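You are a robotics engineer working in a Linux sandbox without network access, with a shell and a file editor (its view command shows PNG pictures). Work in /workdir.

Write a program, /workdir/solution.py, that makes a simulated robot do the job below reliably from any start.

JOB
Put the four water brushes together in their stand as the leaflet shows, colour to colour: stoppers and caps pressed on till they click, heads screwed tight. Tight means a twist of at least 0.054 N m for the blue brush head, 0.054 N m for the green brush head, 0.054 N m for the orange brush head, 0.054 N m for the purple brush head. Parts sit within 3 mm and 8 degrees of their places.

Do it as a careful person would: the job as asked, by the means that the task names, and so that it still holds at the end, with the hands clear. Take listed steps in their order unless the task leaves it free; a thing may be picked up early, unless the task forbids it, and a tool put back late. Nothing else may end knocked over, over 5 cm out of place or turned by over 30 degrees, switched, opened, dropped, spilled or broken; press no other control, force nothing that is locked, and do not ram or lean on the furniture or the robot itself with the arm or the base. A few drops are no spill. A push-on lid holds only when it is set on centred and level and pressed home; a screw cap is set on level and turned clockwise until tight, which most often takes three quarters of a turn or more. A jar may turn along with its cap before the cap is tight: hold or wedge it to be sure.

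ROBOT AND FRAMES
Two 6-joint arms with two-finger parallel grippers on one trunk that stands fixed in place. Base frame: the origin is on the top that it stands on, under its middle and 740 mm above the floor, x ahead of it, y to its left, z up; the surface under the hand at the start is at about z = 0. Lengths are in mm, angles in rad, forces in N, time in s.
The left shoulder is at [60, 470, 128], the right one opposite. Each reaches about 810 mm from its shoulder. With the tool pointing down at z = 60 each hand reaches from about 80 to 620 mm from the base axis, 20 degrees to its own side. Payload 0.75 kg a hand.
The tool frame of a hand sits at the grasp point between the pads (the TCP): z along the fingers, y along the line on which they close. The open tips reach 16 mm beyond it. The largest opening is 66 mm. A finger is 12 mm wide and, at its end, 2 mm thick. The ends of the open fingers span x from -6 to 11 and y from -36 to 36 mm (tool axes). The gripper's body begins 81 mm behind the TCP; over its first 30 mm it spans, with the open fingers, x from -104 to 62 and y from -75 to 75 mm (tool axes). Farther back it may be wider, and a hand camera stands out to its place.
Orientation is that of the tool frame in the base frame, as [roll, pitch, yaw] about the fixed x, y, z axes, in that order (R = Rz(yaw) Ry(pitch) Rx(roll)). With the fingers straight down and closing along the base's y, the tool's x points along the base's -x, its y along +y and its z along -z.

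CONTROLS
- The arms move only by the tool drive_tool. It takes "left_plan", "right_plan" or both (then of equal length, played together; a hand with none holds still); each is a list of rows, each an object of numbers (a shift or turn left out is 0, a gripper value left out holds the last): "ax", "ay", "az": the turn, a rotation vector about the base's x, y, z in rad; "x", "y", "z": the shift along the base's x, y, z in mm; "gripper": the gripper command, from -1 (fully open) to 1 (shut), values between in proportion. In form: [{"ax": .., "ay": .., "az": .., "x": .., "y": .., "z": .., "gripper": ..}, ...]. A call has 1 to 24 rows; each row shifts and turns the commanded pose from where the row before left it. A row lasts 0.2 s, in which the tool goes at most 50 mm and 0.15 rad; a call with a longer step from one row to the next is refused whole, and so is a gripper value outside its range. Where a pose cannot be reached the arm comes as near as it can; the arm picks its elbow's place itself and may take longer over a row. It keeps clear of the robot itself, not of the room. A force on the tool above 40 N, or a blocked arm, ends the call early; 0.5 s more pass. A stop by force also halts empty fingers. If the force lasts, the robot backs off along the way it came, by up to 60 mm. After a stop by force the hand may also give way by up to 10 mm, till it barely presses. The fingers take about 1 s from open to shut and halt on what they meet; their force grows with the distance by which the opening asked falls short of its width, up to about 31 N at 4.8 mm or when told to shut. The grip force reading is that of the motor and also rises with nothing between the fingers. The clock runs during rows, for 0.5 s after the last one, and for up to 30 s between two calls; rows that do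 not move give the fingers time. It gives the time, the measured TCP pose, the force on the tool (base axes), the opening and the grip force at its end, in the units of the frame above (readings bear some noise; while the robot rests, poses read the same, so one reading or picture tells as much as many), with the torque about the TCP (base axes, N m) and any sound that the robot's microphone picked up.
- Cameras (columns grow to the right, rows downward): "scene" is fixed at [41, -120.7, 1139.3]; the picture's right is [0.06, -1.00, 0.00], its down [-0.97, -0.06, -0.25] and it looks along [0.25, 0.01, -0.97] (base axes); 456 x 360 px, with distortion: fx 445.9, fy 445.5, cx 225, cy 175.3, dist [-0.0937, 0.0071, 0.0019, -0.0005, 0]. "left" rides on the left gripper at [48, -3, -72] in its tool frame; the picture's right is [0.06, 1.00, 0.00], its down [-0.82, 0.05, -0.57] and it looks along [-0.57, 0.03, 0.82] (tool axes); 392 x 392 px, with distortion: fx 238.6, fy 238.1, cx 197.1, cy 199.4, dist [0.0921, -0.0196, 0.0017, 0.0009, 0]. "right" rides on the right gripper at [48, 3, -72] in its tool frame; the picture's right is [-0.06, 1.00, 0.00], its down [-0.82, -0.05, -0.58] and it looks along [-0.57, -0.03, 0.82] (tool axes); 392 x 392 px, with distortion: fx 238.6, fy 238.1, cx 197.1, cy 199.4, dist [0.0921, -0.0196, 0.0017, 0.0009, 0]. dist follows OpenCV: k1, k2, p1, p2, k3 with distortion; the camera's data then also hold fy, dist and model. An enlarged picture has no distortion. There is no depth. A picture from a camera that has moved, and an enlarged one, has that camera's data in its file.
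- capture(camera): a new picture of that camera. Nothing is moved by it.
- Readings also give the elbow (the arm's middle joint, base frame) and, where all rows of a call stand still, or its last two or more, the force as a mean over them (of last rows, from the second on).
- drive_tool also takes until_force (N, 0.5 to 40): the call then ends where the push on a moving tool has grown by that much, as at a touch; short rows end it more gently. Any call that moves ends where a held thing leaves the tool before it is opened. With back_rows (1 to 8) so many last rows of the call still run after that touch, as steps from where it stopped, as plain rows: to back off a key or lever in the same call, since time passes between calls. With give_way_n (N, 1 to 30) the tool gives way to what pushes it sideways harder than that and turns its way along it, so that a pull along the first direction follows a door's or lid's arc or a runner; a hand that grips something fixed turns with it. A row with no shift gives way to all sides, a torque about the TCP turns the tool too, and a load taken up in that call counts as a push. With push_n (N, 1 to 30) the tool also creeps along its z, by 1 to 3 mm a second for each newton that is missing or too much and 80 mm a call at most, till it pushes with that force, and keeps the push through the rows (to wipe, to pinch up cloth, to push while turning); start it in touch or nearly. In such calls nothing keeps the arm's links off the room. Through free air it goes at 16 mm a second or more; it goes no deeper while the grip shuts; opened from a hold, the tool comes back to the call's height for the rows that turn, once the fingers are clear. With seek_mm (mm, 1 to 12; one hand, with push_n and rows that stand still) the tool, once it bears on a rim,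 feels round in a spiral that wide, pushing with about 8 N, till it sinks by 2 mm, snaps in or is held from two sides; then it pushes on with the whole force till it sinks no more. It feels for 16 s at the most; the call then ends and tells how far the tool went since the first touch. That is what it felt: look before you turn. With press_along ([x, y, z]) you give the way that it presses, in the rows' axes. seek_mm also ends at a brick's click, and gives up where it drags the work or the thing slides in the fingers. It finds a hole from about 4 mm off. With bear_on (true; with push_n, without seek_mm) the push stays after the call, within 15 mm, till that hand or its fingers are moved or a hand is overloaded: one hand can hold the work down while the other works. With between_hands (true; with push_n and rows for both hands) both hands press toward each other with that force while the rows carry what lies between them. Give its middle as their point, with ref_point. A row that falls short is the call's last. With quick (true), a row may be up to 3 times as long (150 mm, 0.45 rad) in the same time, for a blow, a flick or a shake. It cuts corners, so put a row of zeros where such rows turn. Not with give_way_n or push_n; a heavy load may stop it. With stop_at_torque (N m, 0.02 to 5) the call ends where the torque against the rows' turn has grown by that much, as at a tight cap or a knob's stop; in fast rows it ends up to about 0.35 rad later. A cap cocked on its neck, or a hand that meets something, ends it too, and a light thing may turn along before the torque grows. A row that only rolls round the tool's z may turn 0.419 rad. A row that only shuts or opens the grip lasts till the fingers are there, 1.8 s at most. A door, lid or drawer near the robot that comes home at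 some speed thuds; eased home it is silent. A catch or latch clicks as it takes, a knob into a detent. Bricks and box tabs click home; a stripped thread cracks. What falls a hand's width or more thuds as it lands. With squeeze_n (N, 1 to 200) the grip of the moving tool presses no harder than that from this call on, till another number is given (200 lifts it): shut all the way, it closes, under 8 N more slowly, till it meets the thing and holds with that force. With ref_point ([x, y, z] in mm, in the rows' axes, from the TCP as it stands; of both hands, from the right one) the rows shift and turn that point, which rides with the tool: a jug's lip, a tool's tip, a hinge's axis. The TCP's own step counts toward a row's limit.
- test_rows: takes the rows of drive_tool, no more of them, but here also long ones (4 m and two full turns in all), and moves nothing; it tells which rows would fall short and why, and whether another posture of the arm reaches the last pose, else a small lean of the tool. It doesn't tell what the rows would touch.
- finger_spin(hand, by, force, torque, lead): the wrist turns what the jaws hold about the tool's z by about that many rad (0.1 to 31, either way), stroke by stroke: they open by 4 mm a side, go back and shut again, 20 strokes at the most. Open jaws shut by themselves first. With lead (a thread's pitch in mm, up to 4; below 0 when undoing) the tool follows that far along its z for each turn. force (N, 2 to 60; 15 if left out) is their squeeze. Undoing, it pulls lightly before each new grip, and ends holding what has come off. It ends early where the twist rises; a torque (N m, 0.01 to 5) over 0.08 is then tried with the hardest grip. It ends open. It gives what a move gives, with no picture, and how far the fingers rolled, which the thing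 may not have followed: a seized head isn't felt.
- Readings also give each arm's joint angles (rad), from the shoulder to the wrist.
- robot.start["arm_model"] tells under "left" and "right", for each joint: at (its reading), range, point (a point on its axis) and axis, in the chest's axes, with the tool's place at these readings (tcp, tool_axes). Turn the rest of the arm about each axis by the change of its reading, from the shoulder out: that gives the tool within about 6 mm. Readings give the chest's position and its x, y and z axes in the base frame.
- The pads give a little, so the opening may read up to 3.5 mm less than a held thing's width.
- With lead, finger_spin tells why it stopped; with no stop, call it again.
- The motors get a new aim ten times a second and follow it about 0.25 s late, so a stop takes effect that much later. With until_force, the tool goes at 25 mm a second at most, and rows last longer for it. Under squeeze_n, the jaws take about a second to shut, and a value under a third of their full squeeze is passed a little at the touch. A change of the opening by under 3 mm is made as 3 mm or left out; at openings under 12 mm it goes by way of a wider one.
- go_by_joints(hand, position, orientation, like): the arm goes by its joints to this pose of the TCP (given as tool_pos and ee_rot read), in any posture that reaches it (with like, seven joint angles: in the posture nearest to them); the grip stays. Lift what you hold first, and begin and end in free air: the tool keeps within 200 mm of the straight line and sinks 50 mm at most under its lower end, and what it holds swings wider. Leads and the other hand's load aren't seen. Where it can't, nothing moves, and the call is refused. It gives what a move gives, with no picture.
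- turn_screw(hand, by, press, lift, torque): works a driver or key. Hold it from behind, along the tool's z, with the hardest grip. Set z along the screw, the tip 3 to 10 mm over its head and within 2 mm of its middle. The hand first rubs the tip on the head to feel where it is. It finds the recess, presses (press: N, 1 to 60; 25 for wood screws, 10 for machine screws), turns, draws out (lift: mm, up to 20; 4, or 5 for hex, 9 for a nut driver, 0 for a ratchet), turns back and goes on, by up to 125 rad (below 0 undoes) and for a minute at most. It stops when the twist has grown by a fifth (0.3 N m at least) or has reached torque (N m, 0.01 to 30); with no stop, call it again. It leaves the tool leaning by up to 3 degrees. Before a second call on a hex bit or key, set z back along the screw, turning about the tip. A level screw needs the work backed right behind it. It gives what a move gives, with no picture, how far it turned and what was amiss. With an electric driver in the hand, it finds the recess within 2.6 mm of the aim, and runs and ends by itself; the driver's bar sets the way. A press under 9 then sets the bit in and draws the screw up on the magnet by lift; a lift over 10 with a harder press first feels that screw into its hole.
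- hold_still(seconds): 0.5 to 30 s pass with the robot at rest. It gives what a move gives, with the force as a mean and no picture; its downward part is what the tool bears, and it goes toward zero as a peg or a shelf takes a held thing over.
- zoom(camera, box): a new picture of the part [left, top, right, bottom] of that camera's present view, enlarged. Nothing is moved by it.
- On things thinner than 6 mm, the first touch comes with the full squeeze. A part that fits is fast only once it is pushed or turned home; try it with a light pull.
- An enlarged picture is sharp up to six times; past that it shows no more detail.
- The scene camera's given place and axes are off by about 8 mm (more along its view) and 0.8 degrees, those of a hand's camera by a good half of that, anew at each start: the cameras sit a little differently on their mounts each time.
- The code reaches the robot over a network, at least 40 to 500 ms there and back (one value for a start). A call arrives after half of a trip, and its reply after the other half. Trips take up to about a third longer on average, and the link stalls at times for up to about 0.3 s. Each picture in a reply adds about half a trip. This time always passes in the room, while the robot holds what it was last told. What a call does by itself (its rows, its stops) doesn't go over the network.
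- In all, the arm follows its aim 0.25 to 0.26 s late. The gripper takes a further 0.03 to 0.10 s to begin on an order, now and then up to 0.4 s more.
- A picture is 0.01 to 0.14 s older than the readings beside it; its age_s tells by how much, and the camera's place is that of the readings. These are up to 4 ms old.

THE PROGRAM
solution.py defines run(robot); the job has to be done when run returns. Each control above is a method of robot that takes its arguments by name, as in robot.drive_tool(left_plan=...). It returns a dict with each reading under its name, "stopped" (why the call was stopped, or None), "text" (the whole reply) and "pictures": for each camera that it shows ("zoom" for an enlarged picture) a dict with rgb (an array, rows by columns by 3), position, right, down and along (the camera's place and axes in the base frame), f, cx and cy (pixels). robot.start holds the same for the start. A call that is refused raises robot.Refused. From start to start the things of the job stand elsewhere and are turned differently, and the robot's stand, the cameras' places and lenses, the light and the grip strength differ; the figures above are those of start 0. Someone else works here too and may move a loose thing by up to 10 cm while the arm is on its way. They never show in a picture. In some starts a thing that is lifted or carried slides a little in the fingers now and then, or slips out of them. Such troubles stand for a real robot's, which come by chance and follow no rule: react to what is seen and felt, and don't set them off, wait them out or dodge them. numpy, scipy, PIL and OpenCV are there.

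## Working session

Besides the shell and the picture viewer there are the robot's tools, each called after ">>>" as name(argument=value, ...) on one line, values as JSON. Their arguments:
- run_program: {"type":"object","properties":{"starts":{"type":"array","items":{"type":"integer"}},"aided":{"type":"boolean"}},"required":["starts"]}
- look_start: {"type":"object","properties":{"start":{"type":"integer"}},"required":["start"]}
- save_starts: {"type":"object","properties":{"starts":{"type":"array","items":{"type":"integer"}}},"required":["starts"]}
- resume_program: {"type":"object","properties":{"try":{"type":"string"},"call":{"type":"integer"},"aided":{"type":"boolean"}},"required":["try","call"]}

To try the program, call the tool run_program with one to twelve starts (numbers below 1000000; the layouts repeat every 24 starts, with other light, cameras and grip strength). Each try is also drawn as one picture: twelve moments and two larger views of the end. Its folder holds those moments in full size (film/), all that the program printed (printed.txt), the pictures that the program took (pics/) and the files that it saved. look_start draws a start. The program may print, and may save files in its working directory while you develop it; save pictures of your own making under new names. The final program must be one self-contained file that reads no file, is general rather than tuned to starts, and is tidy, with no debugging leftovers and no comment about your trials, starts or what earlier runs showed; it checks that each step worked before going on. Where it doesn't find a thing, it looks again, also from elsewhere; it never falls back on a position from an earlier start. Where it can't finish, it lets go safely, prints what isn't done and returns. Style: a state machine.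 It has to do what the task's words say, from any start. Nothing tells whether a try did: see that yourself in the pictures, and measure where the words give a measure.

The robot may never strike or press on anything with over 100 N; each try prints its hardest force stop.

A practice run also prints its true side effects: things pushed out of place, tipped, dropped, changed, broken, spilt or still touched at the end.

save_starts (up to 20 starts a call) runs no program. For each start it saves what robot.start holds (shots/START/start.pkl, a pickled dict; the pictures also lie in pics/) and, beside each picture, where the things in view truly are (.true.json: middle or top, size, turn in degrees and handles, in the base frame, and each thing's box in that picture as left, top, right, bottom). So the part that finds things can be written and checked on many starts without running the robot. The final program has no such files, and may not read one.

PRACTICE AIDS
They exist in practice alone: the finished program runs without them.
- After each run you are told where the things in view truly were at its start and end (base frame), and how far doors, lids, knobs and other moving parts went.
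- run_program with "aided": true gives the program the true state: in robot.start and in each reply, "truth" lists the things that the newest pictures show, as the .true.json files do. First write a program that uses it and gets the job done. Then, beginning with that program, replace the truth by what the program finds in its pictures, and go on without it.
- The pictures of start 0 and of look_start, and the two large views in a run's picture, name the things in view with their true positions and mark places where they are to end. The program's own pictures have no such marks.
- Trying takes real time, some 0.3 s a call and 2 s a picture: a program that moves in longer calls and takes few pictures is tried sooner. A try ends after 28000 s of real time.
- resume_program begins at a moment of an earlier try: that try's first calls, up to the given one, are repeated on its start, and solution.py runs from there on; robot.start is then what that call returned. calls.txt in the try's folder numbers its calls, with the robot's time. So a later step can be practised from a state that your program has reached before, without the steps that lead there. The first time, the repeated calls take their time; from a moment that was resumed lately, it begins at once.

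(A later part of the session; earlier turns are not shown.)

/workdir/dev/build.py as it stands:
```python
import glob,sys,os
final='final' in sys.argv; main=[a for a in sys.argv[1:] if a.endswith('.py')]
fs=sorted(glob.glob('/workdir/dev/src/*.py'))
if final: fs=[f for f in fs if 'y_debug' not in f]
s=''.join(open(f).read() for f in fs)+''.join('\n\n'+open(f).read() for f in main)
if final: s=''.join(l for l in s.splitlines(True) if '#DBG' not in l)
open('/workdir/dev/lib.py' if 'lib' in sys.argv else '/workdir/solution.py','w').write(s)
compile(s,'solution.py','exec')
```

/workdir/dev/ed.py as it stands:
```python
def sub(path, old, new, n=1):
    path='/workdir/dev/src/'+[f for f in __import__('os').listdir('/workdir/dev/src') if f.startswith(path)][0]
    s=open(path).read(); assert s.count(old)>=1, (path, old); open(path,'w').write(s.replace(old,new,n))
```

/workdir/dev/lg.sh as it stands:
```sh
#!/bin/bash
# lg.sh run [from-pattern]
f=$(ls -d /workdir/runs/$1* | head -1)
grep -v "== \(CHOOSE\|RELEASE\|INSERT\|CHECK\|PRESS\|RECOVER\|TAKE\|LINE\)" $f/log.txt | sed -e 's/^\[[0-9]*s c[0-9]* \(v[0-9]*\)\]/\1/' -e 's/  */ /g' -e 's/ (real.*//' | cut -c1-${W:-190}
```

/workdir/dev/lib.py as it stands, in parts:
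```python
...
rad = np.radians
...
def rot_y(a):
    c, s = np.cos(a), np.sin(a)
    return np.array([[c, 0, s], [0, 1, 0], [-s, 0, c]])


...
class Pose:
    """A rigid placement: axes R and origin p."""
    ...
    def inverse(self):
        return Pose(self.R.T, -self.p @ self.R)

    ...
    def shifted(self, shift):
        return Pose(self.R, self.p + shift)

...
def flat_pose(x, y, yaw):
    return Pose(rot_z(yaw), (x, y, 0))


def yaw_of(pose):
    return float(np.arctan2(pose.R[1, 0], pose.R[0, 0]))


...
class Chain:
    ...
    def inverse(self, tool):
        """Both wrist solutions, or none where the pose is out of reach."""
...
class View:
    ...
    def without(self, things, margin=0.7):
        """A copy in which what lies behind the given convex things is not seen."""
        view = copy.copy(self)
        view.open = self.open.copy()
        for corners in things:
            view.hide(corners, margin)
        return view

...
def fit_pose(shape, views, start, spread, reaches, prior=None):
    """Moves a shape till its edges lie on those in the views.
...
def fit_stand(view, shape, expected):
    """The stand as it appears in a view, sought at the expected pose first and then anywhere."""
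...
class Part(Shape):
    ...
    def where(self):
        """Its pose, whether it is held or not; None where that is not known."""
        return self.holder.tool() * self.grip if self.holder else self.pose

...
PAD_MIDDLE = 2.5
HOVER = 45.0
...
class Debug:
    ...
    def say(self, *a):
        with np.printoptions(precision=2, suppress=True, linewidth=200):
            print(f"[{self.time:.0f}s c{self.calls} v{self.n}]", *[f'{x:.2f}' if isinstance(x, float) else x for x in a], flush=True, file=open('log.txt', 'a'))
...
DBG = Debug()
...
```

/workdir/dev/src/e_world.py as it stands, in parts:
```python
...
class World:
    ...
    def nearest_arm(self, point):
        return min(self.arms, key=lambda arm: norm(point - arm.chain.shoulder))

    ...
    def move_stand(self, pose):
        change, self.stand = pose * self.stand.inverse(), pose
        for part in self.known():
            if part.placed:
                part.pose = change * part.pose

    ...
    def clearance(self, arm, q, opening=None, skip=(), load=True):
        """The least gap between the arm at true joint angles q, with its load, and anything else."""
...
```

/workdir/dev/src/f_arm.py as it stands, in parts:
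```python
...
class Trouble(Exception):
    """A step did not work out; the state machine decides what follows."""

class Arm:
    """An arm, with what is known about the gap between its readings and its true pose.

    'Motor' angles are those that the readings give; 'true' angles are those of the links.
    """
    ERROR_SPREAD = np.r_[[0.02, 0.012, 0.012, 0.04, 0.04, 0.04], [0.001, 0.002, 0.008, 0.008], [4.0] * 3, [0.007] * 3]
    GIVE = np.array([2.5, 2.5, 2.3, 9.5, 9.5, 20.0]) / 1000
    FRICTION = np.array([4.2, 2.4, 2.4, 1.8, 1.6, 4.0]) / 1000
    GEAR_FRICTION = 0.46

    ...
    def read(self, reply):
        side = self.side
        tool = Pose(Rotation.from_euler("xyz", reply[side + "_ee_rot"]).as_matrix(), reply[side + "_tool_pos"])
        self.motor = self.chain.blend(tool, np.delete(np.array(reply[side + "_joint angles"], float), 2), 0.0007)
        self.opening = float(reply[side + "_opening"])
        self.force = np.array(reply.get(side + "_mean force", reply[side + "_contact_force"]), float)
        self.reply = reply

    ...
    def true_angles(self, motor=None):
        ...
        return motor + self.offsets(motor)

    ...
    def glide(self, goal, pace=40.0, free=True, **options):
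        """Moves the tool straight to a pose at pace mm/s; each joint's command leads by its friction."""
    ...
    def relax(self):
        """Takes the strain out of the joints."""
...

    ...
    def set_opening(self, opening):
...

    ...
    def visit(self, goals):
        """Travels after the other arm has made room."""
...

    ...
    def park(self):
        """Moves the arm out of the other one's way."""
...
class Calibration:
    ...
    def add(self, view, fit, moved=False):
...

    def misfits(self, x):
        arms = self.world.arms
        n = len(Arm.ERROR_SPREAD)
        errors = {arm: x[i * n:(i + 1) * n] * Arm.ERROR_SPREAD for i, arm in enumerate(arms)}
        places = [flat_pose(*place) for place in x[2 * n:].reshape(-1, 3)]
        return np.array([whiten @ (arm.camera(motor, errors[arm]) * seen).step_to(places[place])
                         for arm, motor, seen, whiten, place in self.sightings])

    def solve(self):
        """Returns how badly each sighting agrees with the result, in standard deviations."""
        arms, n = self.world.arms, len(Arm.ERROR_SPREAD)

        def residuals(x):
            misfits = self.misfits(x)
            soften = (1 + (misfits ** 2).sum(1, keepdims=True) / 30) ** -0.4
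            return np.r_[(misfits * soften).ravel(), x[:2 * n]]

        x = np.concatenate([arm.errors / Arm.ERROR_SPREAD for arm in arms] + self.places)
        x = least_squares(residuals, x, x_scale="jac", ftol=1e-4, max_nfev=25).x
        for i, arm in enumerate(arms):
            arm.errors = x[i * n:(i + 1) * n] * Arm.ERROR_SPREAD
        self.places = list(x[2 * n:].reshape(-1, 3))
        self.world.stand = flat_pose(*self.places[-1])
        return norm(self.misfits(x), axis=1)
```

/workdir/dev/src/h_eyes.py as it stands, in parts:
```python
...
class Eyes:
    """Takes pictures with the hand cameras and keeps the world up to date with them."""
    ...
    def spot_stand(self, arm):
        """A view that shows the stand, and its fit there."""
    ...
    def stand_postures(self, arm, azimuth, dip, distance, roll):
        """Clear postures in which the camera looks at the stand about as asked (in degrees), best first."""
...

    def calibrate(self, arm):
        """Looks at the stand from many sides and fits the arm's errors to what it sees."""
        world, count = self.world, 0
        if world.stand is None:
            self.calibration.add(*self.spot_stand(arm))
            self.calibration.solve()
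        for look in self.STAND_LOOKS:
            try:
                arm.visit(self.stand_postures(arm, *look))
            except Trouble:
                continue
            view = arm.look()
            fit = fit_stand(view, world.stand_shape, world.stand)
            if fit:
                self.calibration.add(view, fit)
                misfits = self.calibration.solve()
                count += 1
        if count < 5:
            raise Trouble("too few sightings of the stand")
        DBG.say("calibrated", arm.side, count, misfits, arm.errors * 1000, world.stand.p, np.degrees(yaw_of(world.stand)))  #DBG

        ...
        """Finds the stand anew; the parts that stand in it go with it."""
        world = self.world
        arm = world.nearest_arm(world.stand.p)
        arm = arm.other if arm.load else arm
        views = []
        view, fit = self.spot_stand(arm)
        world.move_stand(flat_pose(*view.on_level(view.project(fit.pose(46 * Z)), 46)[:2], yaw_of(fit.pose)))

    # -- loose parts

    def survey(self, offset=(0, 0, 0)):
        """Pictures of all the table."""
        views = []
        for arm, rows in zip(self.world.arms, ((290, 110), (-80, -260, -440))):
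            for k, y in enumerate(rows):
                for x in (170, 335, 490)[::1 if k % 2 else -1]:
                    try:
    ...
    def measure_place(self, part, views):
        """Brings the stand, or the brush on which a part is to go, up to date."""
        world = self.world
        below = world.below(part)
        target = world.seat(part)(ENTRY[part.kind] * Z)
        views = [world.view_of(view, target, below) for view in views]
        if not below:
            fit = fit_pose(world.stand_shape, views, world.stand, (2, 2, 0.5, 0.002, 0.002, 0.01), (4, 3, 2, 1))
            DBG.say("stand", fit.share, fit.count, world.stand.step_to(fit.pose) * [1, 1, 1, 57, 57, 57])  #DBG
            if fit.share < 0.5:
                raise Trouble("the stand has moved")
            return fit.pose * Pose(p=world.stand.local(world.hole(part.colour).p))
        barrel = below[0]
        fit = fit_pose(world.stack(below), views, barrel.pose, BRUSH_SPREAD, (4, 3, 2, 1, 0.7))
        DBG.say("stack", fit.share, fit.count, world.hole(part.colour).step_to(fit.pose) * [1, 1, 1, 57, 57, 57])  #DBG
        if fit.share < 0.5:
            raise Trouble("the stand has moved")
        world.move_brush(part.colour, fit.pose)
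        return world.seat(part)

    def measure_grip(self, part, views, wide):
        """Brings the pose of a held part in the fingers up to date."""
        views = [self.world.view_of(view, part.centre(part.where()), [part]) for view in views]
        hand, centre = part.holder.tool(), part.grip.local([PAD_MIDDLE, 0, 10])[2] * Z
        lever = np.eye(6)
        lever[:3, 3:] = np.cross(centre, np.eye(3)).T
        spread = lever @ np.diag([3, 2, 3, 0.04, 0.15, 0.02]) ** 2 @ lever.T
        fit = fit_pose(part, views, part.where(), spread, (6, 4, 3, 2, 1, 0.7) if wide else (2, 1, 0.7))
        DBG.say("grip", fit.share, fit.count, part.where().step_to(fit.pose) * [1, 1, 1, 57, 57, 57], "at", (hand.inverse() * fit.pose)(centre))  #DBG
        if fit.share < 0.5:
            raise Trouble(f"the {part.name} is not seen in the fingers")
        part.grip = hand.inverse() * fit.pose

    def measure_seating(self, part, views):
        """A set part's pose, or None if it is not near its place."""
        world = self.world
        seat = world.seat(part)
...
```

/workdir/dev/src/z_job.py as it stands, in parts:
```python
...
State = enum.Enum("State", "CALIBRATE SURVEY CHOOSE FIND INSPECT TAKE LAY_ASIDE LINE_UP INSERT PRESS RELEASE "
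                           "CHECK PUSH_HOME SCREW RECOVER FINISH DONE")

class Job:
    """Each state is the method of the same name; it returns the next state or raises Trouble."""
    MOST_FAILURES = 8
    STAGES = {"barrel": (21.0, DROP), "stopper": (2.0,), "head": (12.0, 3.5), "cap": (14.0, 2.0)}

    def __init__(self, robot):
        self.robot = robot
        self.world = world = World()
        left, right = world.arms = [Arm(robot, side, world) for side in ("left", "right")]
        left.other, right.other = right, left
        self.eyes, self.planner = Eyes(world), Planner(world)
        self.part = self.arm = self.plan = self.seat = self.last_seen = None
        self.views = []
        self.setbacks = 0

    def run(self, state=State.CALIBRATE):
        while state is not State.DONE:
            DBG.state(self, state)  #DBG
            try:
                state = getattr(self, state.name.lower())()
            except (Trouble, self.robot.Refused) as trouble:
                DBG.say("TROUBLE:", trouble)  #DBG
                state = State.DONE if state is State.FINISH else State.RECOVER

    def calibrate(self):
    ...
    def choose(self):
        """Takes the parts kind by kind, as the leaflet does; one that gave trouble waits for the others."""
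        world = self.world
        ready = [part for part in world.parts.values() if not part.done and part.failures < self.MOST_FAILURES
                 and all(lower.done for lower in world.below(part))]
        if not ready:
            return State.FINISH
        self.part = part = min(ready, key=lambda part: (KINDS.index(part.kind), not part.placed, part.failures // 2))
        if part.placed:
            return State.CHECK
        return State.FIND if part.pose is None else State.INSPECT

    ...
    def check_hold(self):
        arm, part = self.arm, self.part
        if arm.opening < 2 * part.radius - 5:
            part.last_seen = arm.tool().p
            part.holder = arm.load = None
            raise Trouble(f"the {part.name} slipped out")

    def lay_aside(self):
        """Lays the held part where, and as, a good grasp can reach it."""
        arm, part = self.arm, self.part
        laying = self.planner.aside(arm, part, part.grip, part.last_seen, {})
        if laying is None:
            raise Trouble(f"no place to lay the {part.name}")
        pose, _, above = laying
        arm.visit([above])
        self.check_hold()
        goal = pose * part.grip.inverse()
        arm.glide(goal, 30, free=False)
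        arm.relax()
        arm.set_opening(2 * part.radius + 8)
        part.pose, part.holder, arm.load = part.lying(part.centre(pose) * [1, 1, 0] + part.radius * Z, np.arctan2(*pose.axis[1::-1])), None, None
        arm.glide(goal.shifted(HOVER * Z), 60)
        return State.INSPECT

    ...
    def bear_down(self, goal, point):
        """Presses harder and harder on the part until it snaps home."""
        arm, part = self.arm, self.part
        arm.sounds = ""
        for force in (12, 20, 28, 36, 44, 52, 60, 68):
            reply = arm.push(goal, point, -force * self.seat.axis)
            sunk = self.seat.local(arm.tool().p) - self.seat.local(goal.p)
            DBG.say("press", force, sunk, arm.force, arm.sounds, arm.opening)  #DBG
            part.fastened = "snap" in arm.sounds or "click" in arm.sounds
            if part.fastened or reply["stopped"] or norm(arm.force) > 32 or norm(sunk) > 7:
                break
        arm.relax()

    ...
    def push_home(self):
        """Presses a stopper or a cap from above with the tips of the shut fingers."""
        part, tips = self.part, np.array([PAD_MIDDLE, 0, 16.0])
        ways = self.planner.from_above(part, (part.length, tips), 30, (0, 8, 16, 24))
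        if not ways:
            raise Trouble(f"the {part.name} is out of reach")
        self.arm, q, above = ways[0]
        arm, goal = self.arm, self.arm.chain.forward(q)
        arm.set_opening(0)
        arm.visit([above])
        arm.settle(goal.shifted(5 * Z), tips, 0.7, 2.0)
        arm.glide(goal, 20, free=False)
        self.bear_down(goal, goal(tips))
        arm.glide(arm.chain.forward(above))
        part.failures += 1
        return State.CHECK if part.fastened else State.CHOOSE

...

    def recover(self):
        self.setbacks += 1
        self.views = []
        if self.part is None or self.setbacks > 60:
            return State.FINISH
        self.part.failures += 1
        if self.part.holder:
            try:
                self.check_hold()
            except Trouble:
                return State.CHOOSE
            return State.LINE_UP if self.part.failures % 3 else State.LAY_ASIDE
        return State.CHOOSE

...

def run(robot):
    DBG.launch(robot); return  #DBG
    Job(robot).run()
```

```bash
cd /workdir/dev && W=200 ./lg.sh 023 | grep -v "reply drive_tool.*torque grew" | tail -130
```

```text
v141 == INSPECT purple head
v142 noted ['purple head'] unknown [] leads 9
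v143 measured purple head 0.94 205 [-3.18 -0.23 -1.32] [-0.92 -0.36 -0.16]
v143 height -1.75
v143 plan right -1 15.00 15 28.50 3.07 3.37 [ 2.5 0. 10.38] [-0.36 -0.35 2.79 0.76 0.66 -1.33]
v144 aimed purple head 0.83 88 [-0.41 -0.35 0.77] [-0.02 -0.01 -1.71]
v144 shut 17.80 31.10 [-0.33 0.41 0.42] [-0.86 1.85 5.63]
v146 grip 0.74 84 [-0.81 2.46 -0.36 -1.16 0.82 0.03] at [ 2.88 -0.59 12.8 ]
v146 stack 0.90 104 [ 0.69 0.88 0.35 0.19 -0.2 -0.39]
v146 miss [ 0.5 -1.13 -7.44] 1.81
v146 settled [-0.53 0.33 -0.12] 4
v146 stage 12.00 [ 1.3 0.64 13.65] [2.1 1.8 3.5] heard: snap 17.80
v146 stage 3.50 [-0.56 1.13 5.97] [ 1.4 -0.5 4.4] heard: snap 17.80
v148 stack 0.92 65 [ 0.15 1.44 0.47 0.06 -0.03 -0.79]
v148 seating purple head 0.77 124 [-0.11 -0.45 5.32 -0.38 -0.37 0.22]
v148 truth [ 1.59 1.22 -0.72]
v148 == SCREW purple head
v148 sweep left -2.60 2.60 [ 0.91 0.81 0.64 -0. 1.67 2.6 ]
v148 twist 5.19 None [-0.11, -0.1, 0.11] 18.10 [-1.2 -0.94 25.67]
v148 twist 5.19 None [0.09, 0.17, 0.02] 17.80 [-1.25 -1.09 21.99]
v148 twist 5.20 None [0.13, -0.04, 0.08] 18.10 [-0.7 0.61 25.95]
v148 twist 3.93 stopped in row 19 (left hand): the torque grew by the amount asked; the commanded pose is now the measured one [0.2, 0.28, 0.04] 18.10 [ 0.17 -1.11 25.88]
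v148 twist 0.27 stopped in row 3 (left hand): the torque grew by the amount asked; the commanded pose is now the measured one [0.2, 0.17, -0.09] 18.50 [ 0.04 0.37 21.16]
v150 stack 0.96 53 [ 0.04 0.15 0.3 -0.14 0.07 -0.99]
v150 seating purple head 0.83 124 [ 0.14 0.1 0.17 0.63 -0.21 -0.13]
v150 truth [ 2.02 0.32 -0.04]
v150 == INSPECT blue cap
v151 noted ['blue cap'] unknown [] leads 9
v152 measured orange cap 0.91 73 [ 0.06 0.07 -0.27] [-0.71 -0.71 0.01]
v152 measured blue cap 0.71 154 [0.51 0.1 0.41] [ 0.29 -0.96 -0. ]
v152 height 0.31
v152 plan right 1 30.00 28 27.00 0.08 0.31 [2.5 0. 9.33] [0.62 0.26 2.11 0.77 0.75 1.33]
v153 aimed blue cap 0.89 94 [ 0.16 0.15 -1.55] [0.02 0.01 0.37]
v153 shut 16.30 30.80 [1.55 0.22 0.01] [-1.07 -0.99 5.3 ]
v155 grip 0.53 71 [-0.62 1.1 -0.94 0.16 4.5 -0. ] at [4.19 1.54 9.12]
v155 stack 0.83 71 [0.1 1.15 0.11 0.1 0.15 0.68]
v155 miss [ 0.35 2.48 -8.17] 4.34
v157 grip 0.53 71 [-0.01 -0.38 0.2 -0.22 -0.24 -0.01] at [3.09 1.5 8.8 ]
v157 stack 0.81 74 [ 0.39 1.02 -0.46 0.47 0.1 -0.39]
v157 miss [ 1.18 -2.79 -5.46] 0.17
v159 grip 0.54 73 [ 0.1 -0.3 0.07 -0.11 -0.03 -0.04] at [3.09 1.58 9.08]
v159 stack 0.87 83 [ 0.61 1.29 -0.42 0.66 0.02 -1.19]
v159 miss [ 1.1 -1.05 -4.36] 0.36
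v159 settled [-0.05 -0.18 -0.28] 1
v159 stage 14.00 [ 0.83 -0.72 15.74] [-0.4 1.3 4.3] heard: snap 16.30
v159 stage 2.00 [1.06 0.05 4.33] [0.1 1.7 4.5] heard: snap 16.30
v159 press 12 [ 0.18 -0.24 2.2 ] [-0.59 -5.15 8.13] 16.30
v159 press 20 [-0.3 1.42 1.69] [-0.5 2.25 13.29] 16.30
v159 press 28 [-0.47 1.15 1.34] [-0.11 5.76 18.16] 16.30
v159 reply drive_tool right ['heard: snap'] None
v159 press 36 [1.71 0.18 0.67] [-0.61 4.12 23.56] heard: snap 16.60
v161 stack 0.74 74 [ 0.2 2.54 -0.48 0.48 -0.11 -2.42]
v161 seating blue cap 0.79 104 [ 0.36 -1.03 0.64 -0.65 0.14 0.09]
v161 truth [ 3.14 0.71 -0.15]
v161 == INSPECT green cap
v162 noted ['green cap'] unknown [] leads 9
v163 measured green cap 0.85 183 [ 0.36 0.9 -0.41] [-0.99 -0.1 0.01]
v163 height -0.64
v163 plan right 1 30.00 28 27.00 0.07 0.30 [2.5 0. 9.09] [ 1.26 0.38 1.9 -0.7 0.77 -1.49]
v164 aimed green cap 0.90 95 [-0.14 0.43 -1.07] [ 0.01 0. -0.6 ]
v164 shut 17.00 31.30 [ 0.15 -0.83 -0.92] [-1.54 3.5 7.29]
v166 grip 0.94 137 [ 0.26 0.42 -0.2 0.18 -1.27 -0.02] at [ 2.78 -0.35 9.93]
v166 stack 0.94 73 [ 0.59 -0.63 0.05 -0.16 -0.33 1.38]
v166 miss [ 0.61 0.55 -7.82] 1.61
v166 settled [-0.72 0.76 0.64] 6
v166 stage 14.00 [-0.69 0.64 14. ] [2.3 0.9 4.3] heard: snap 17.00
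v166 stage 2.00 [-0.56 0.94 2.68] [1.6 1.4 4.5] heard: snap 17.00
v166 press 12 [-1.48 0.11 1.23] [-1.5 -1.33 8.35] 17.00
v166 press 20 [-0.8 0.34 1.04] [-1. -0.91 12.83] 17.00
v166 reply drive_tool right ['heard: snap'] None
v166 press 28 [0.04 0.52 0.04] [-3.18 -3.71 15.17] heard: snap 17.00
v168 stack 0.73 80 [ 1.12 -0.62 0.16 -0.35 -0.14 0.87]
v168 seating green cap 0.79 110 [-0.01 -0.04 -0.06 0.36 -0.01 -0.29]
v168 truth [ 2.6 0.78 -0.21]
v168 == INSPECT orange cap
v169 noted ['orange cap'] unknown [] leads 9
v170 measured orange cap 0.92 197 [-0.57 -0.25 -1.57] [-0.71 -0.71 0. ]
v170 height -1.68
v170 plan right 1 22.00 28 27.00 1.18 1.44 [ 2.5 0. 12.29] [ 0.89 0.15 2.22 -0.54 0.46 -2.63]
v171 aimed orange cap 0.96 102 [ 0.1 -0.29 -0.54] [-0. -0. -1.67]
v171 shut 16.60 31.20 [-0.53 -0.42 0.01] [0.85 3.51 5.44]
v173 grip 0.73 108 [ 0.02 0.75 -1.12 2.96 -0.4 -0.04] at [ 2.52 -0.18 13.04]
v173 stack 0.72 38 [ 0.26 0.14 -0.02 -0.29 -0.11 1.15]
v173 miss [-0.64 0.78 -7.15] 2.95
v173 settled [0.61 0.15 0.98] 2
v173 stage 14.00 [ 0.38 -0.2 14.29] [1.1 0.5 3.7] heard: snap 16.60
v173 stage 2.00 [1.37 0.75 2.5 ] [1.1 1.4 3.5] heard: snap 16.60
v173 press 12 [1.75 0.16 0.78] [4.02 3.72 8.1 ] 16.60
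v173 press 20 [1.59 0.01 0.55] [-0.53 -0.79 12.77] 16.60
v173 press 28 [1.84 0.09 0.25] [ 1.38 0.43 17.77] 16.60
v173 reply drive_tool right ['heard: snap'] None
v173 press 36 [ 1.97 -0.16 -0.8 ] [ 1.29 0.48 22.28] heard: snap 16.60
v175 stack 0.75 76 [ 0.26 0.36 -0.51 -0.28 0.2 0.67]
v175 seating orange cap 0.87 118 [-0. -0.43 0.63 0.83 -0.8 0.12]
v175 truth [ 2.24 0.71 -0.19]
v175 == INSPECT purple cap
v176 noted ['purple cap'] unknown [] leads 9
v177 measured purple cap 0.88 185 [438.4 -70.06 8.1 ] [ 0.25 0.97 -0. ]
v177 height -0.95
v177 plan right 1 2.00 28 27.00 1.63 1.98 [2.5 0. 8.41] [ 0.83 0.88 0.88 -0.02 1.42 -0.49]
v178 aimed purple cap 0.89 96 [-0.2 0.15 -0.32] [ 0. 0. -0.95]
v178 shut 16.30 30.70 [0.92 0.27 0.34] [-3.54 -3.35 4.74]
v180 grip 0.69 101 [-0.25 -0.77 -0.28 -0.66 0.39 0.01] at [ 2.84 -0.06 8.54]
v180 stack 0.74 46 [-0.16 -0.38 0.48 -0.57 0.23 -1.35]
v180 miss [ 1.17 -0.48 -7.34] 1.30
v180 settled [-0.44 0.15 1.14] 1
v180 stage 14.00 [ 0.38 -0.52 16.17] [1.6 1.6 4.9] heard: snap 16.30
v180 stage 2.00 [-0.31 -0.58 1.67] [-3.6 -3.4 4. ] heard: snap 16.30
v180 press 12 [ 1.18 -0.29 1.06] [2.41 1. 8. ] 16.30
v180 press 20 [ 1.58 -0.2 0.82] [-1.8 -1.16 12.83] 16.30
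v180 reply drive_tool right ['heard: snap'] None
v180 press 28 [ 1.55 -0.24 -0.22] [-1.77 -1.2 16.3 ] heard: snap 16.30
v182 stack 0.74 75 [ 0.47 -0.16 0.55 -0.43 0. -1.04]
v182 seating purple cap 0.68 92 [ 0.1 -0.14 0.21 1.14 -0.51 0.01]
v182 truth [404.18 28.37 150.45]
v182 == FINISH purple cap
```

View /workdir/runs/023_start0/film.png

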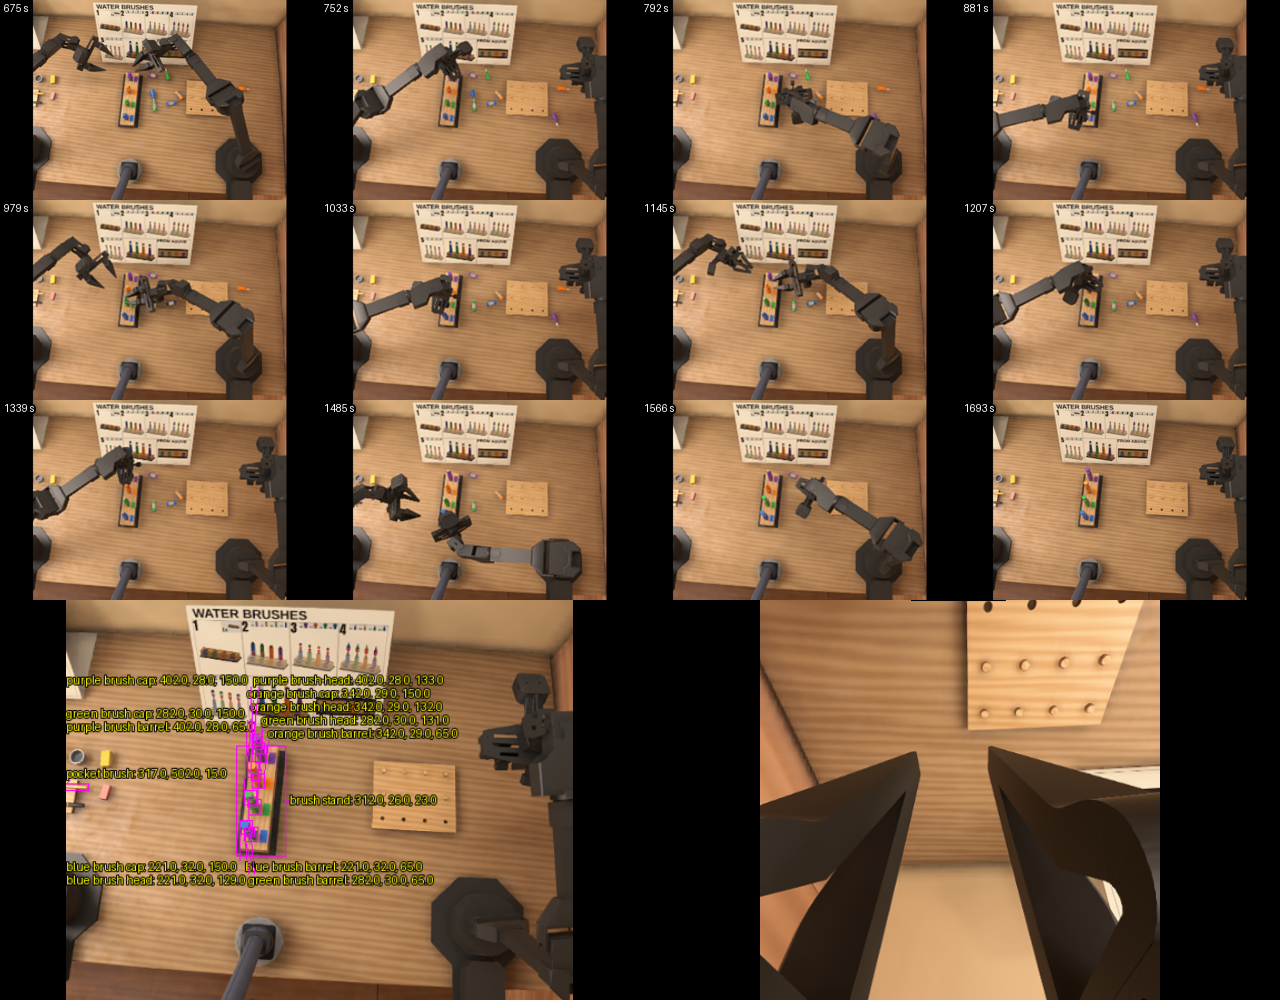

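```bash
cd /workdir/dev
cat > /tmp/e1.py <<'EOF'
from ed import sub
sub('f_', '''class Arm:
''', '''class StandMoved(Trouble):
    """The stand is not where it was."""


class Arm:
''')
sub('h_', '''                raise Trouble("the stand has moved")''', '''                raise StandMoved("the stand is not where it was")''')
sub('h_', '''            raise Trouble("the stand has moved")''', '''            raise StandMoved(f"the {barrel.name} is not where it was")''')
# calibration with a moved stand
sub('f_', '''    def misfits(self, x):''', '''    def update(self, view, fit):
        """Takes in a sighting; one that does not agree with the others shows that the stand was moved."""
        self.add(view, fit)
        if self.solve()[-1] > 14 and len(self.sightings) > 3:
            DBG.say("stand moved?", self.solve())  #DBG
            self.sightings.pop()
            self.add(view, fit, moved=True)
            self.solve()

    def misfits(self, x):''')
sub('f_', '''        self.world.stand = flat_pose(*self.places[-1])
''', '''        self.world.move_stand(flat_pose(*self.places[-1]))
''')
sub('e_', '''        change, self.stand = pose * self.stand.inverse(), pose
''', '''        change, self.stand = pose * (self.stand or pose).inverse(), pose
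''')
s=open('src/h_eyes.py').read()
a=s.index('    def calibrate(self, arm):'); b=s.index('    # -- loose parts')
s=s[:a]+'''    def sight_stand(self, arm, looks):
        """Looks at the stand from several sides; returns how often it was seen."""
        world, count = self.world, 0
        for look in looks:
            try:
                arm.visit(self.stand_postures(arm, *look))
            except Trouble:
                continue
            view = arm.look()
            fit = fit_stand(view, world.stand_shape, world.stand)
            if fit:
                self.calibration.update(view, fit)
                count += 1
        return count

    def calibrate(self, arm):
        """Fits the arm's errors to how the stand looks from many sides."""
        if self.world.stand is None:
            self.locate_stand(arm)
        if self.sight_stand(arm, self.STAND_LOOKS) < 5:
            self.world.stand = None
            raise Trouble("too few sightings of the stand")
        DBG.say("calibrated", arm.side, self.calibration.solve(), arm.errors * 1000, self.world.stand.p, np.degrees(yaw_of(self.world.stand)))  #DBG

    def locate_stand(self, arm):
        """Finds the stand anew; the parts that stand in it go with it."""
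        self.calibration.add(*self.spot_stand(arm), moved=True)
        self.calibration.solve()
        DBG.say("stand at", self.world.stand.p, np.degrees(yaw_of(self.world.stand)))  #DBG

'''+s[b:]
open('src/h_eyes.py','w').write(s)
sub('h_', '''        fit = fit_pose(part, views, part.where(), spread, (6, 4, 3, 2, 1, 0.7) if wide else (2, 1, 0.7))
''', '''        fit = fit_pose(part, views, part.where(), spread, (6, 4, 3, 2, 1, 0.7) if wide else (2, 1, 0.7))
        if fit.share < 0.7:
            pads = Pose(p=[PAD_MIDDLE, 0, 10])
            for pivot, slide in itertools.product(rad((0, 15, -15, 30, -30, 50, -50)), (0, 8, -8)):
                start = hand * pads * Pose(rot_y(pivot)) * pads.inverse() * part.grip * Pose(p=slide * Z)
                other = fit_pose(part, views, start, spread, (5, 3, 2, 1, 0.7))
                if other.share > fit.share + 0.05 and other.count > 0.7 * fit.count:
                    fit = other
''')
sub('z_', '''"CHECK PUSH_HOME SCREW RECOVER FINISH DONE")''', '''"CHECK PUSH_HOME SCREW RECOVER LOCATE FINISH DONE")''')
sub('z_', '''    MOST_FAILURES = 8
''', '''    MOST_FAILURES, MOST_SETBACKS = 10, 50
''')
sub('z_', '''        self.part = self.arm = self.plan = self.seat = self.last_seen = None
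''', '''        self.part = self.arm = self.plan = self.seat = self.trouble = None
''')
sub('z_', '''                state = State.DONE if state is State.FINISH else State.RECOVER
''', '''                self.trouble, state = trouble, State.RECOVER
''')
sub('z_', '''        if not ready:
''', '''        if not ready or self.setbacks > self.MOST_SETBACKS:
''')
sub('z_', '''        arm, part = self.arm, self.part
        for height in self.STAGES''', '''        arm, part = self.arm, self.part
        arm.sounds = ""
        for height in self.STAGES''')
sub('z_', '''        arm.sounds = ""
        for force in''', '''        for force in''')
sub('z_', '''        arm.set_opening(0)
''', '''        arm.sounds = ""
        arm.set_opening(0)
''')
sub('z_', '''        arm.glide(goal.shifted(HOVER * Z), 60)
        return State.INSPECT''', '''        arm.glide(goal.shifted(HOVER * Z), 60)
        return State.CHOOSE''')
s=open('src/z_job.py').read()
a=s.index('    def recover(self):'); b=s.index('def run(robot)')
s=s[:a]+'''    def withdraw(self, arm):
        """Takes a hand out from among things: straight up with a load, backwards without."""
        if self.world.clearance(arm, arm.true_angles()) < 8:
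            arm.relax()
            if not arm.load:
                arm.set_opening(max(arm.opening, 2 * self.part.radius + 7))
            tool = arm.tool()
            arm.glide(tool.shifted(40 * Z if arm.load else 10 * Z - 35 * tool.axis), free=False)

    def recover(self):
        """Frees the hand after a trouble, and decides from where to go on."""
        self.setbacks += 1
        self.views, part = [], self.part
        if self.setbacks > (self.MOST_SETBACKS + 5 if part else 4):
            return State.FINISH
        if part is None:
            return State.CALIBRATE
        part.failures += 1
        if part.holder:
            self.check_hold()
        if self.arm:
            self.withdraw(self.arm)
        if part.holder and (part.failures % 3 == 0 or part.failures >= self.MOST_FAILURES or self.setbacks > self.MOST_SETBACKS):
            return State.LAY_ASIDE
        if isinstance(self.trouble, StandMoved):
            return State.LOCATE
        return State.LINE_UP if part.holder else State.CHOOSE

    def locate(self):
        part = self.part
        arm = part.holder.other if part.holder else self.world.nearest_arm(self.world.stand.p)
        self.eyes.locate_stand(arm)
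        self.eyes.sight_stand(arm, Eyes.STAND_LOOKS[:3])
        return State.LINE_UP if part.holder else State.CHOOSE

    def finish(self):
        for arm in self.world.arms:
            try:
                arm.park()
            except (Trouble, self.robot.Refused) as trouble:
                print(f"The {arm.side} arm is not parked: {trouble}.")
        left = [part.name for part in self.world.parts.values() if not part.done]
        print("Not done: " + ", ".join(left) if left else "All four brushes are put together.")
        return State.DONE


'''+s[b:]
open('src/z_job.py','w').write(s)
EOF
PYTHONPATH=. python3 /tmp/e1.py; python3 build.py; python3 build.py lib
```

```text
(no output)
```

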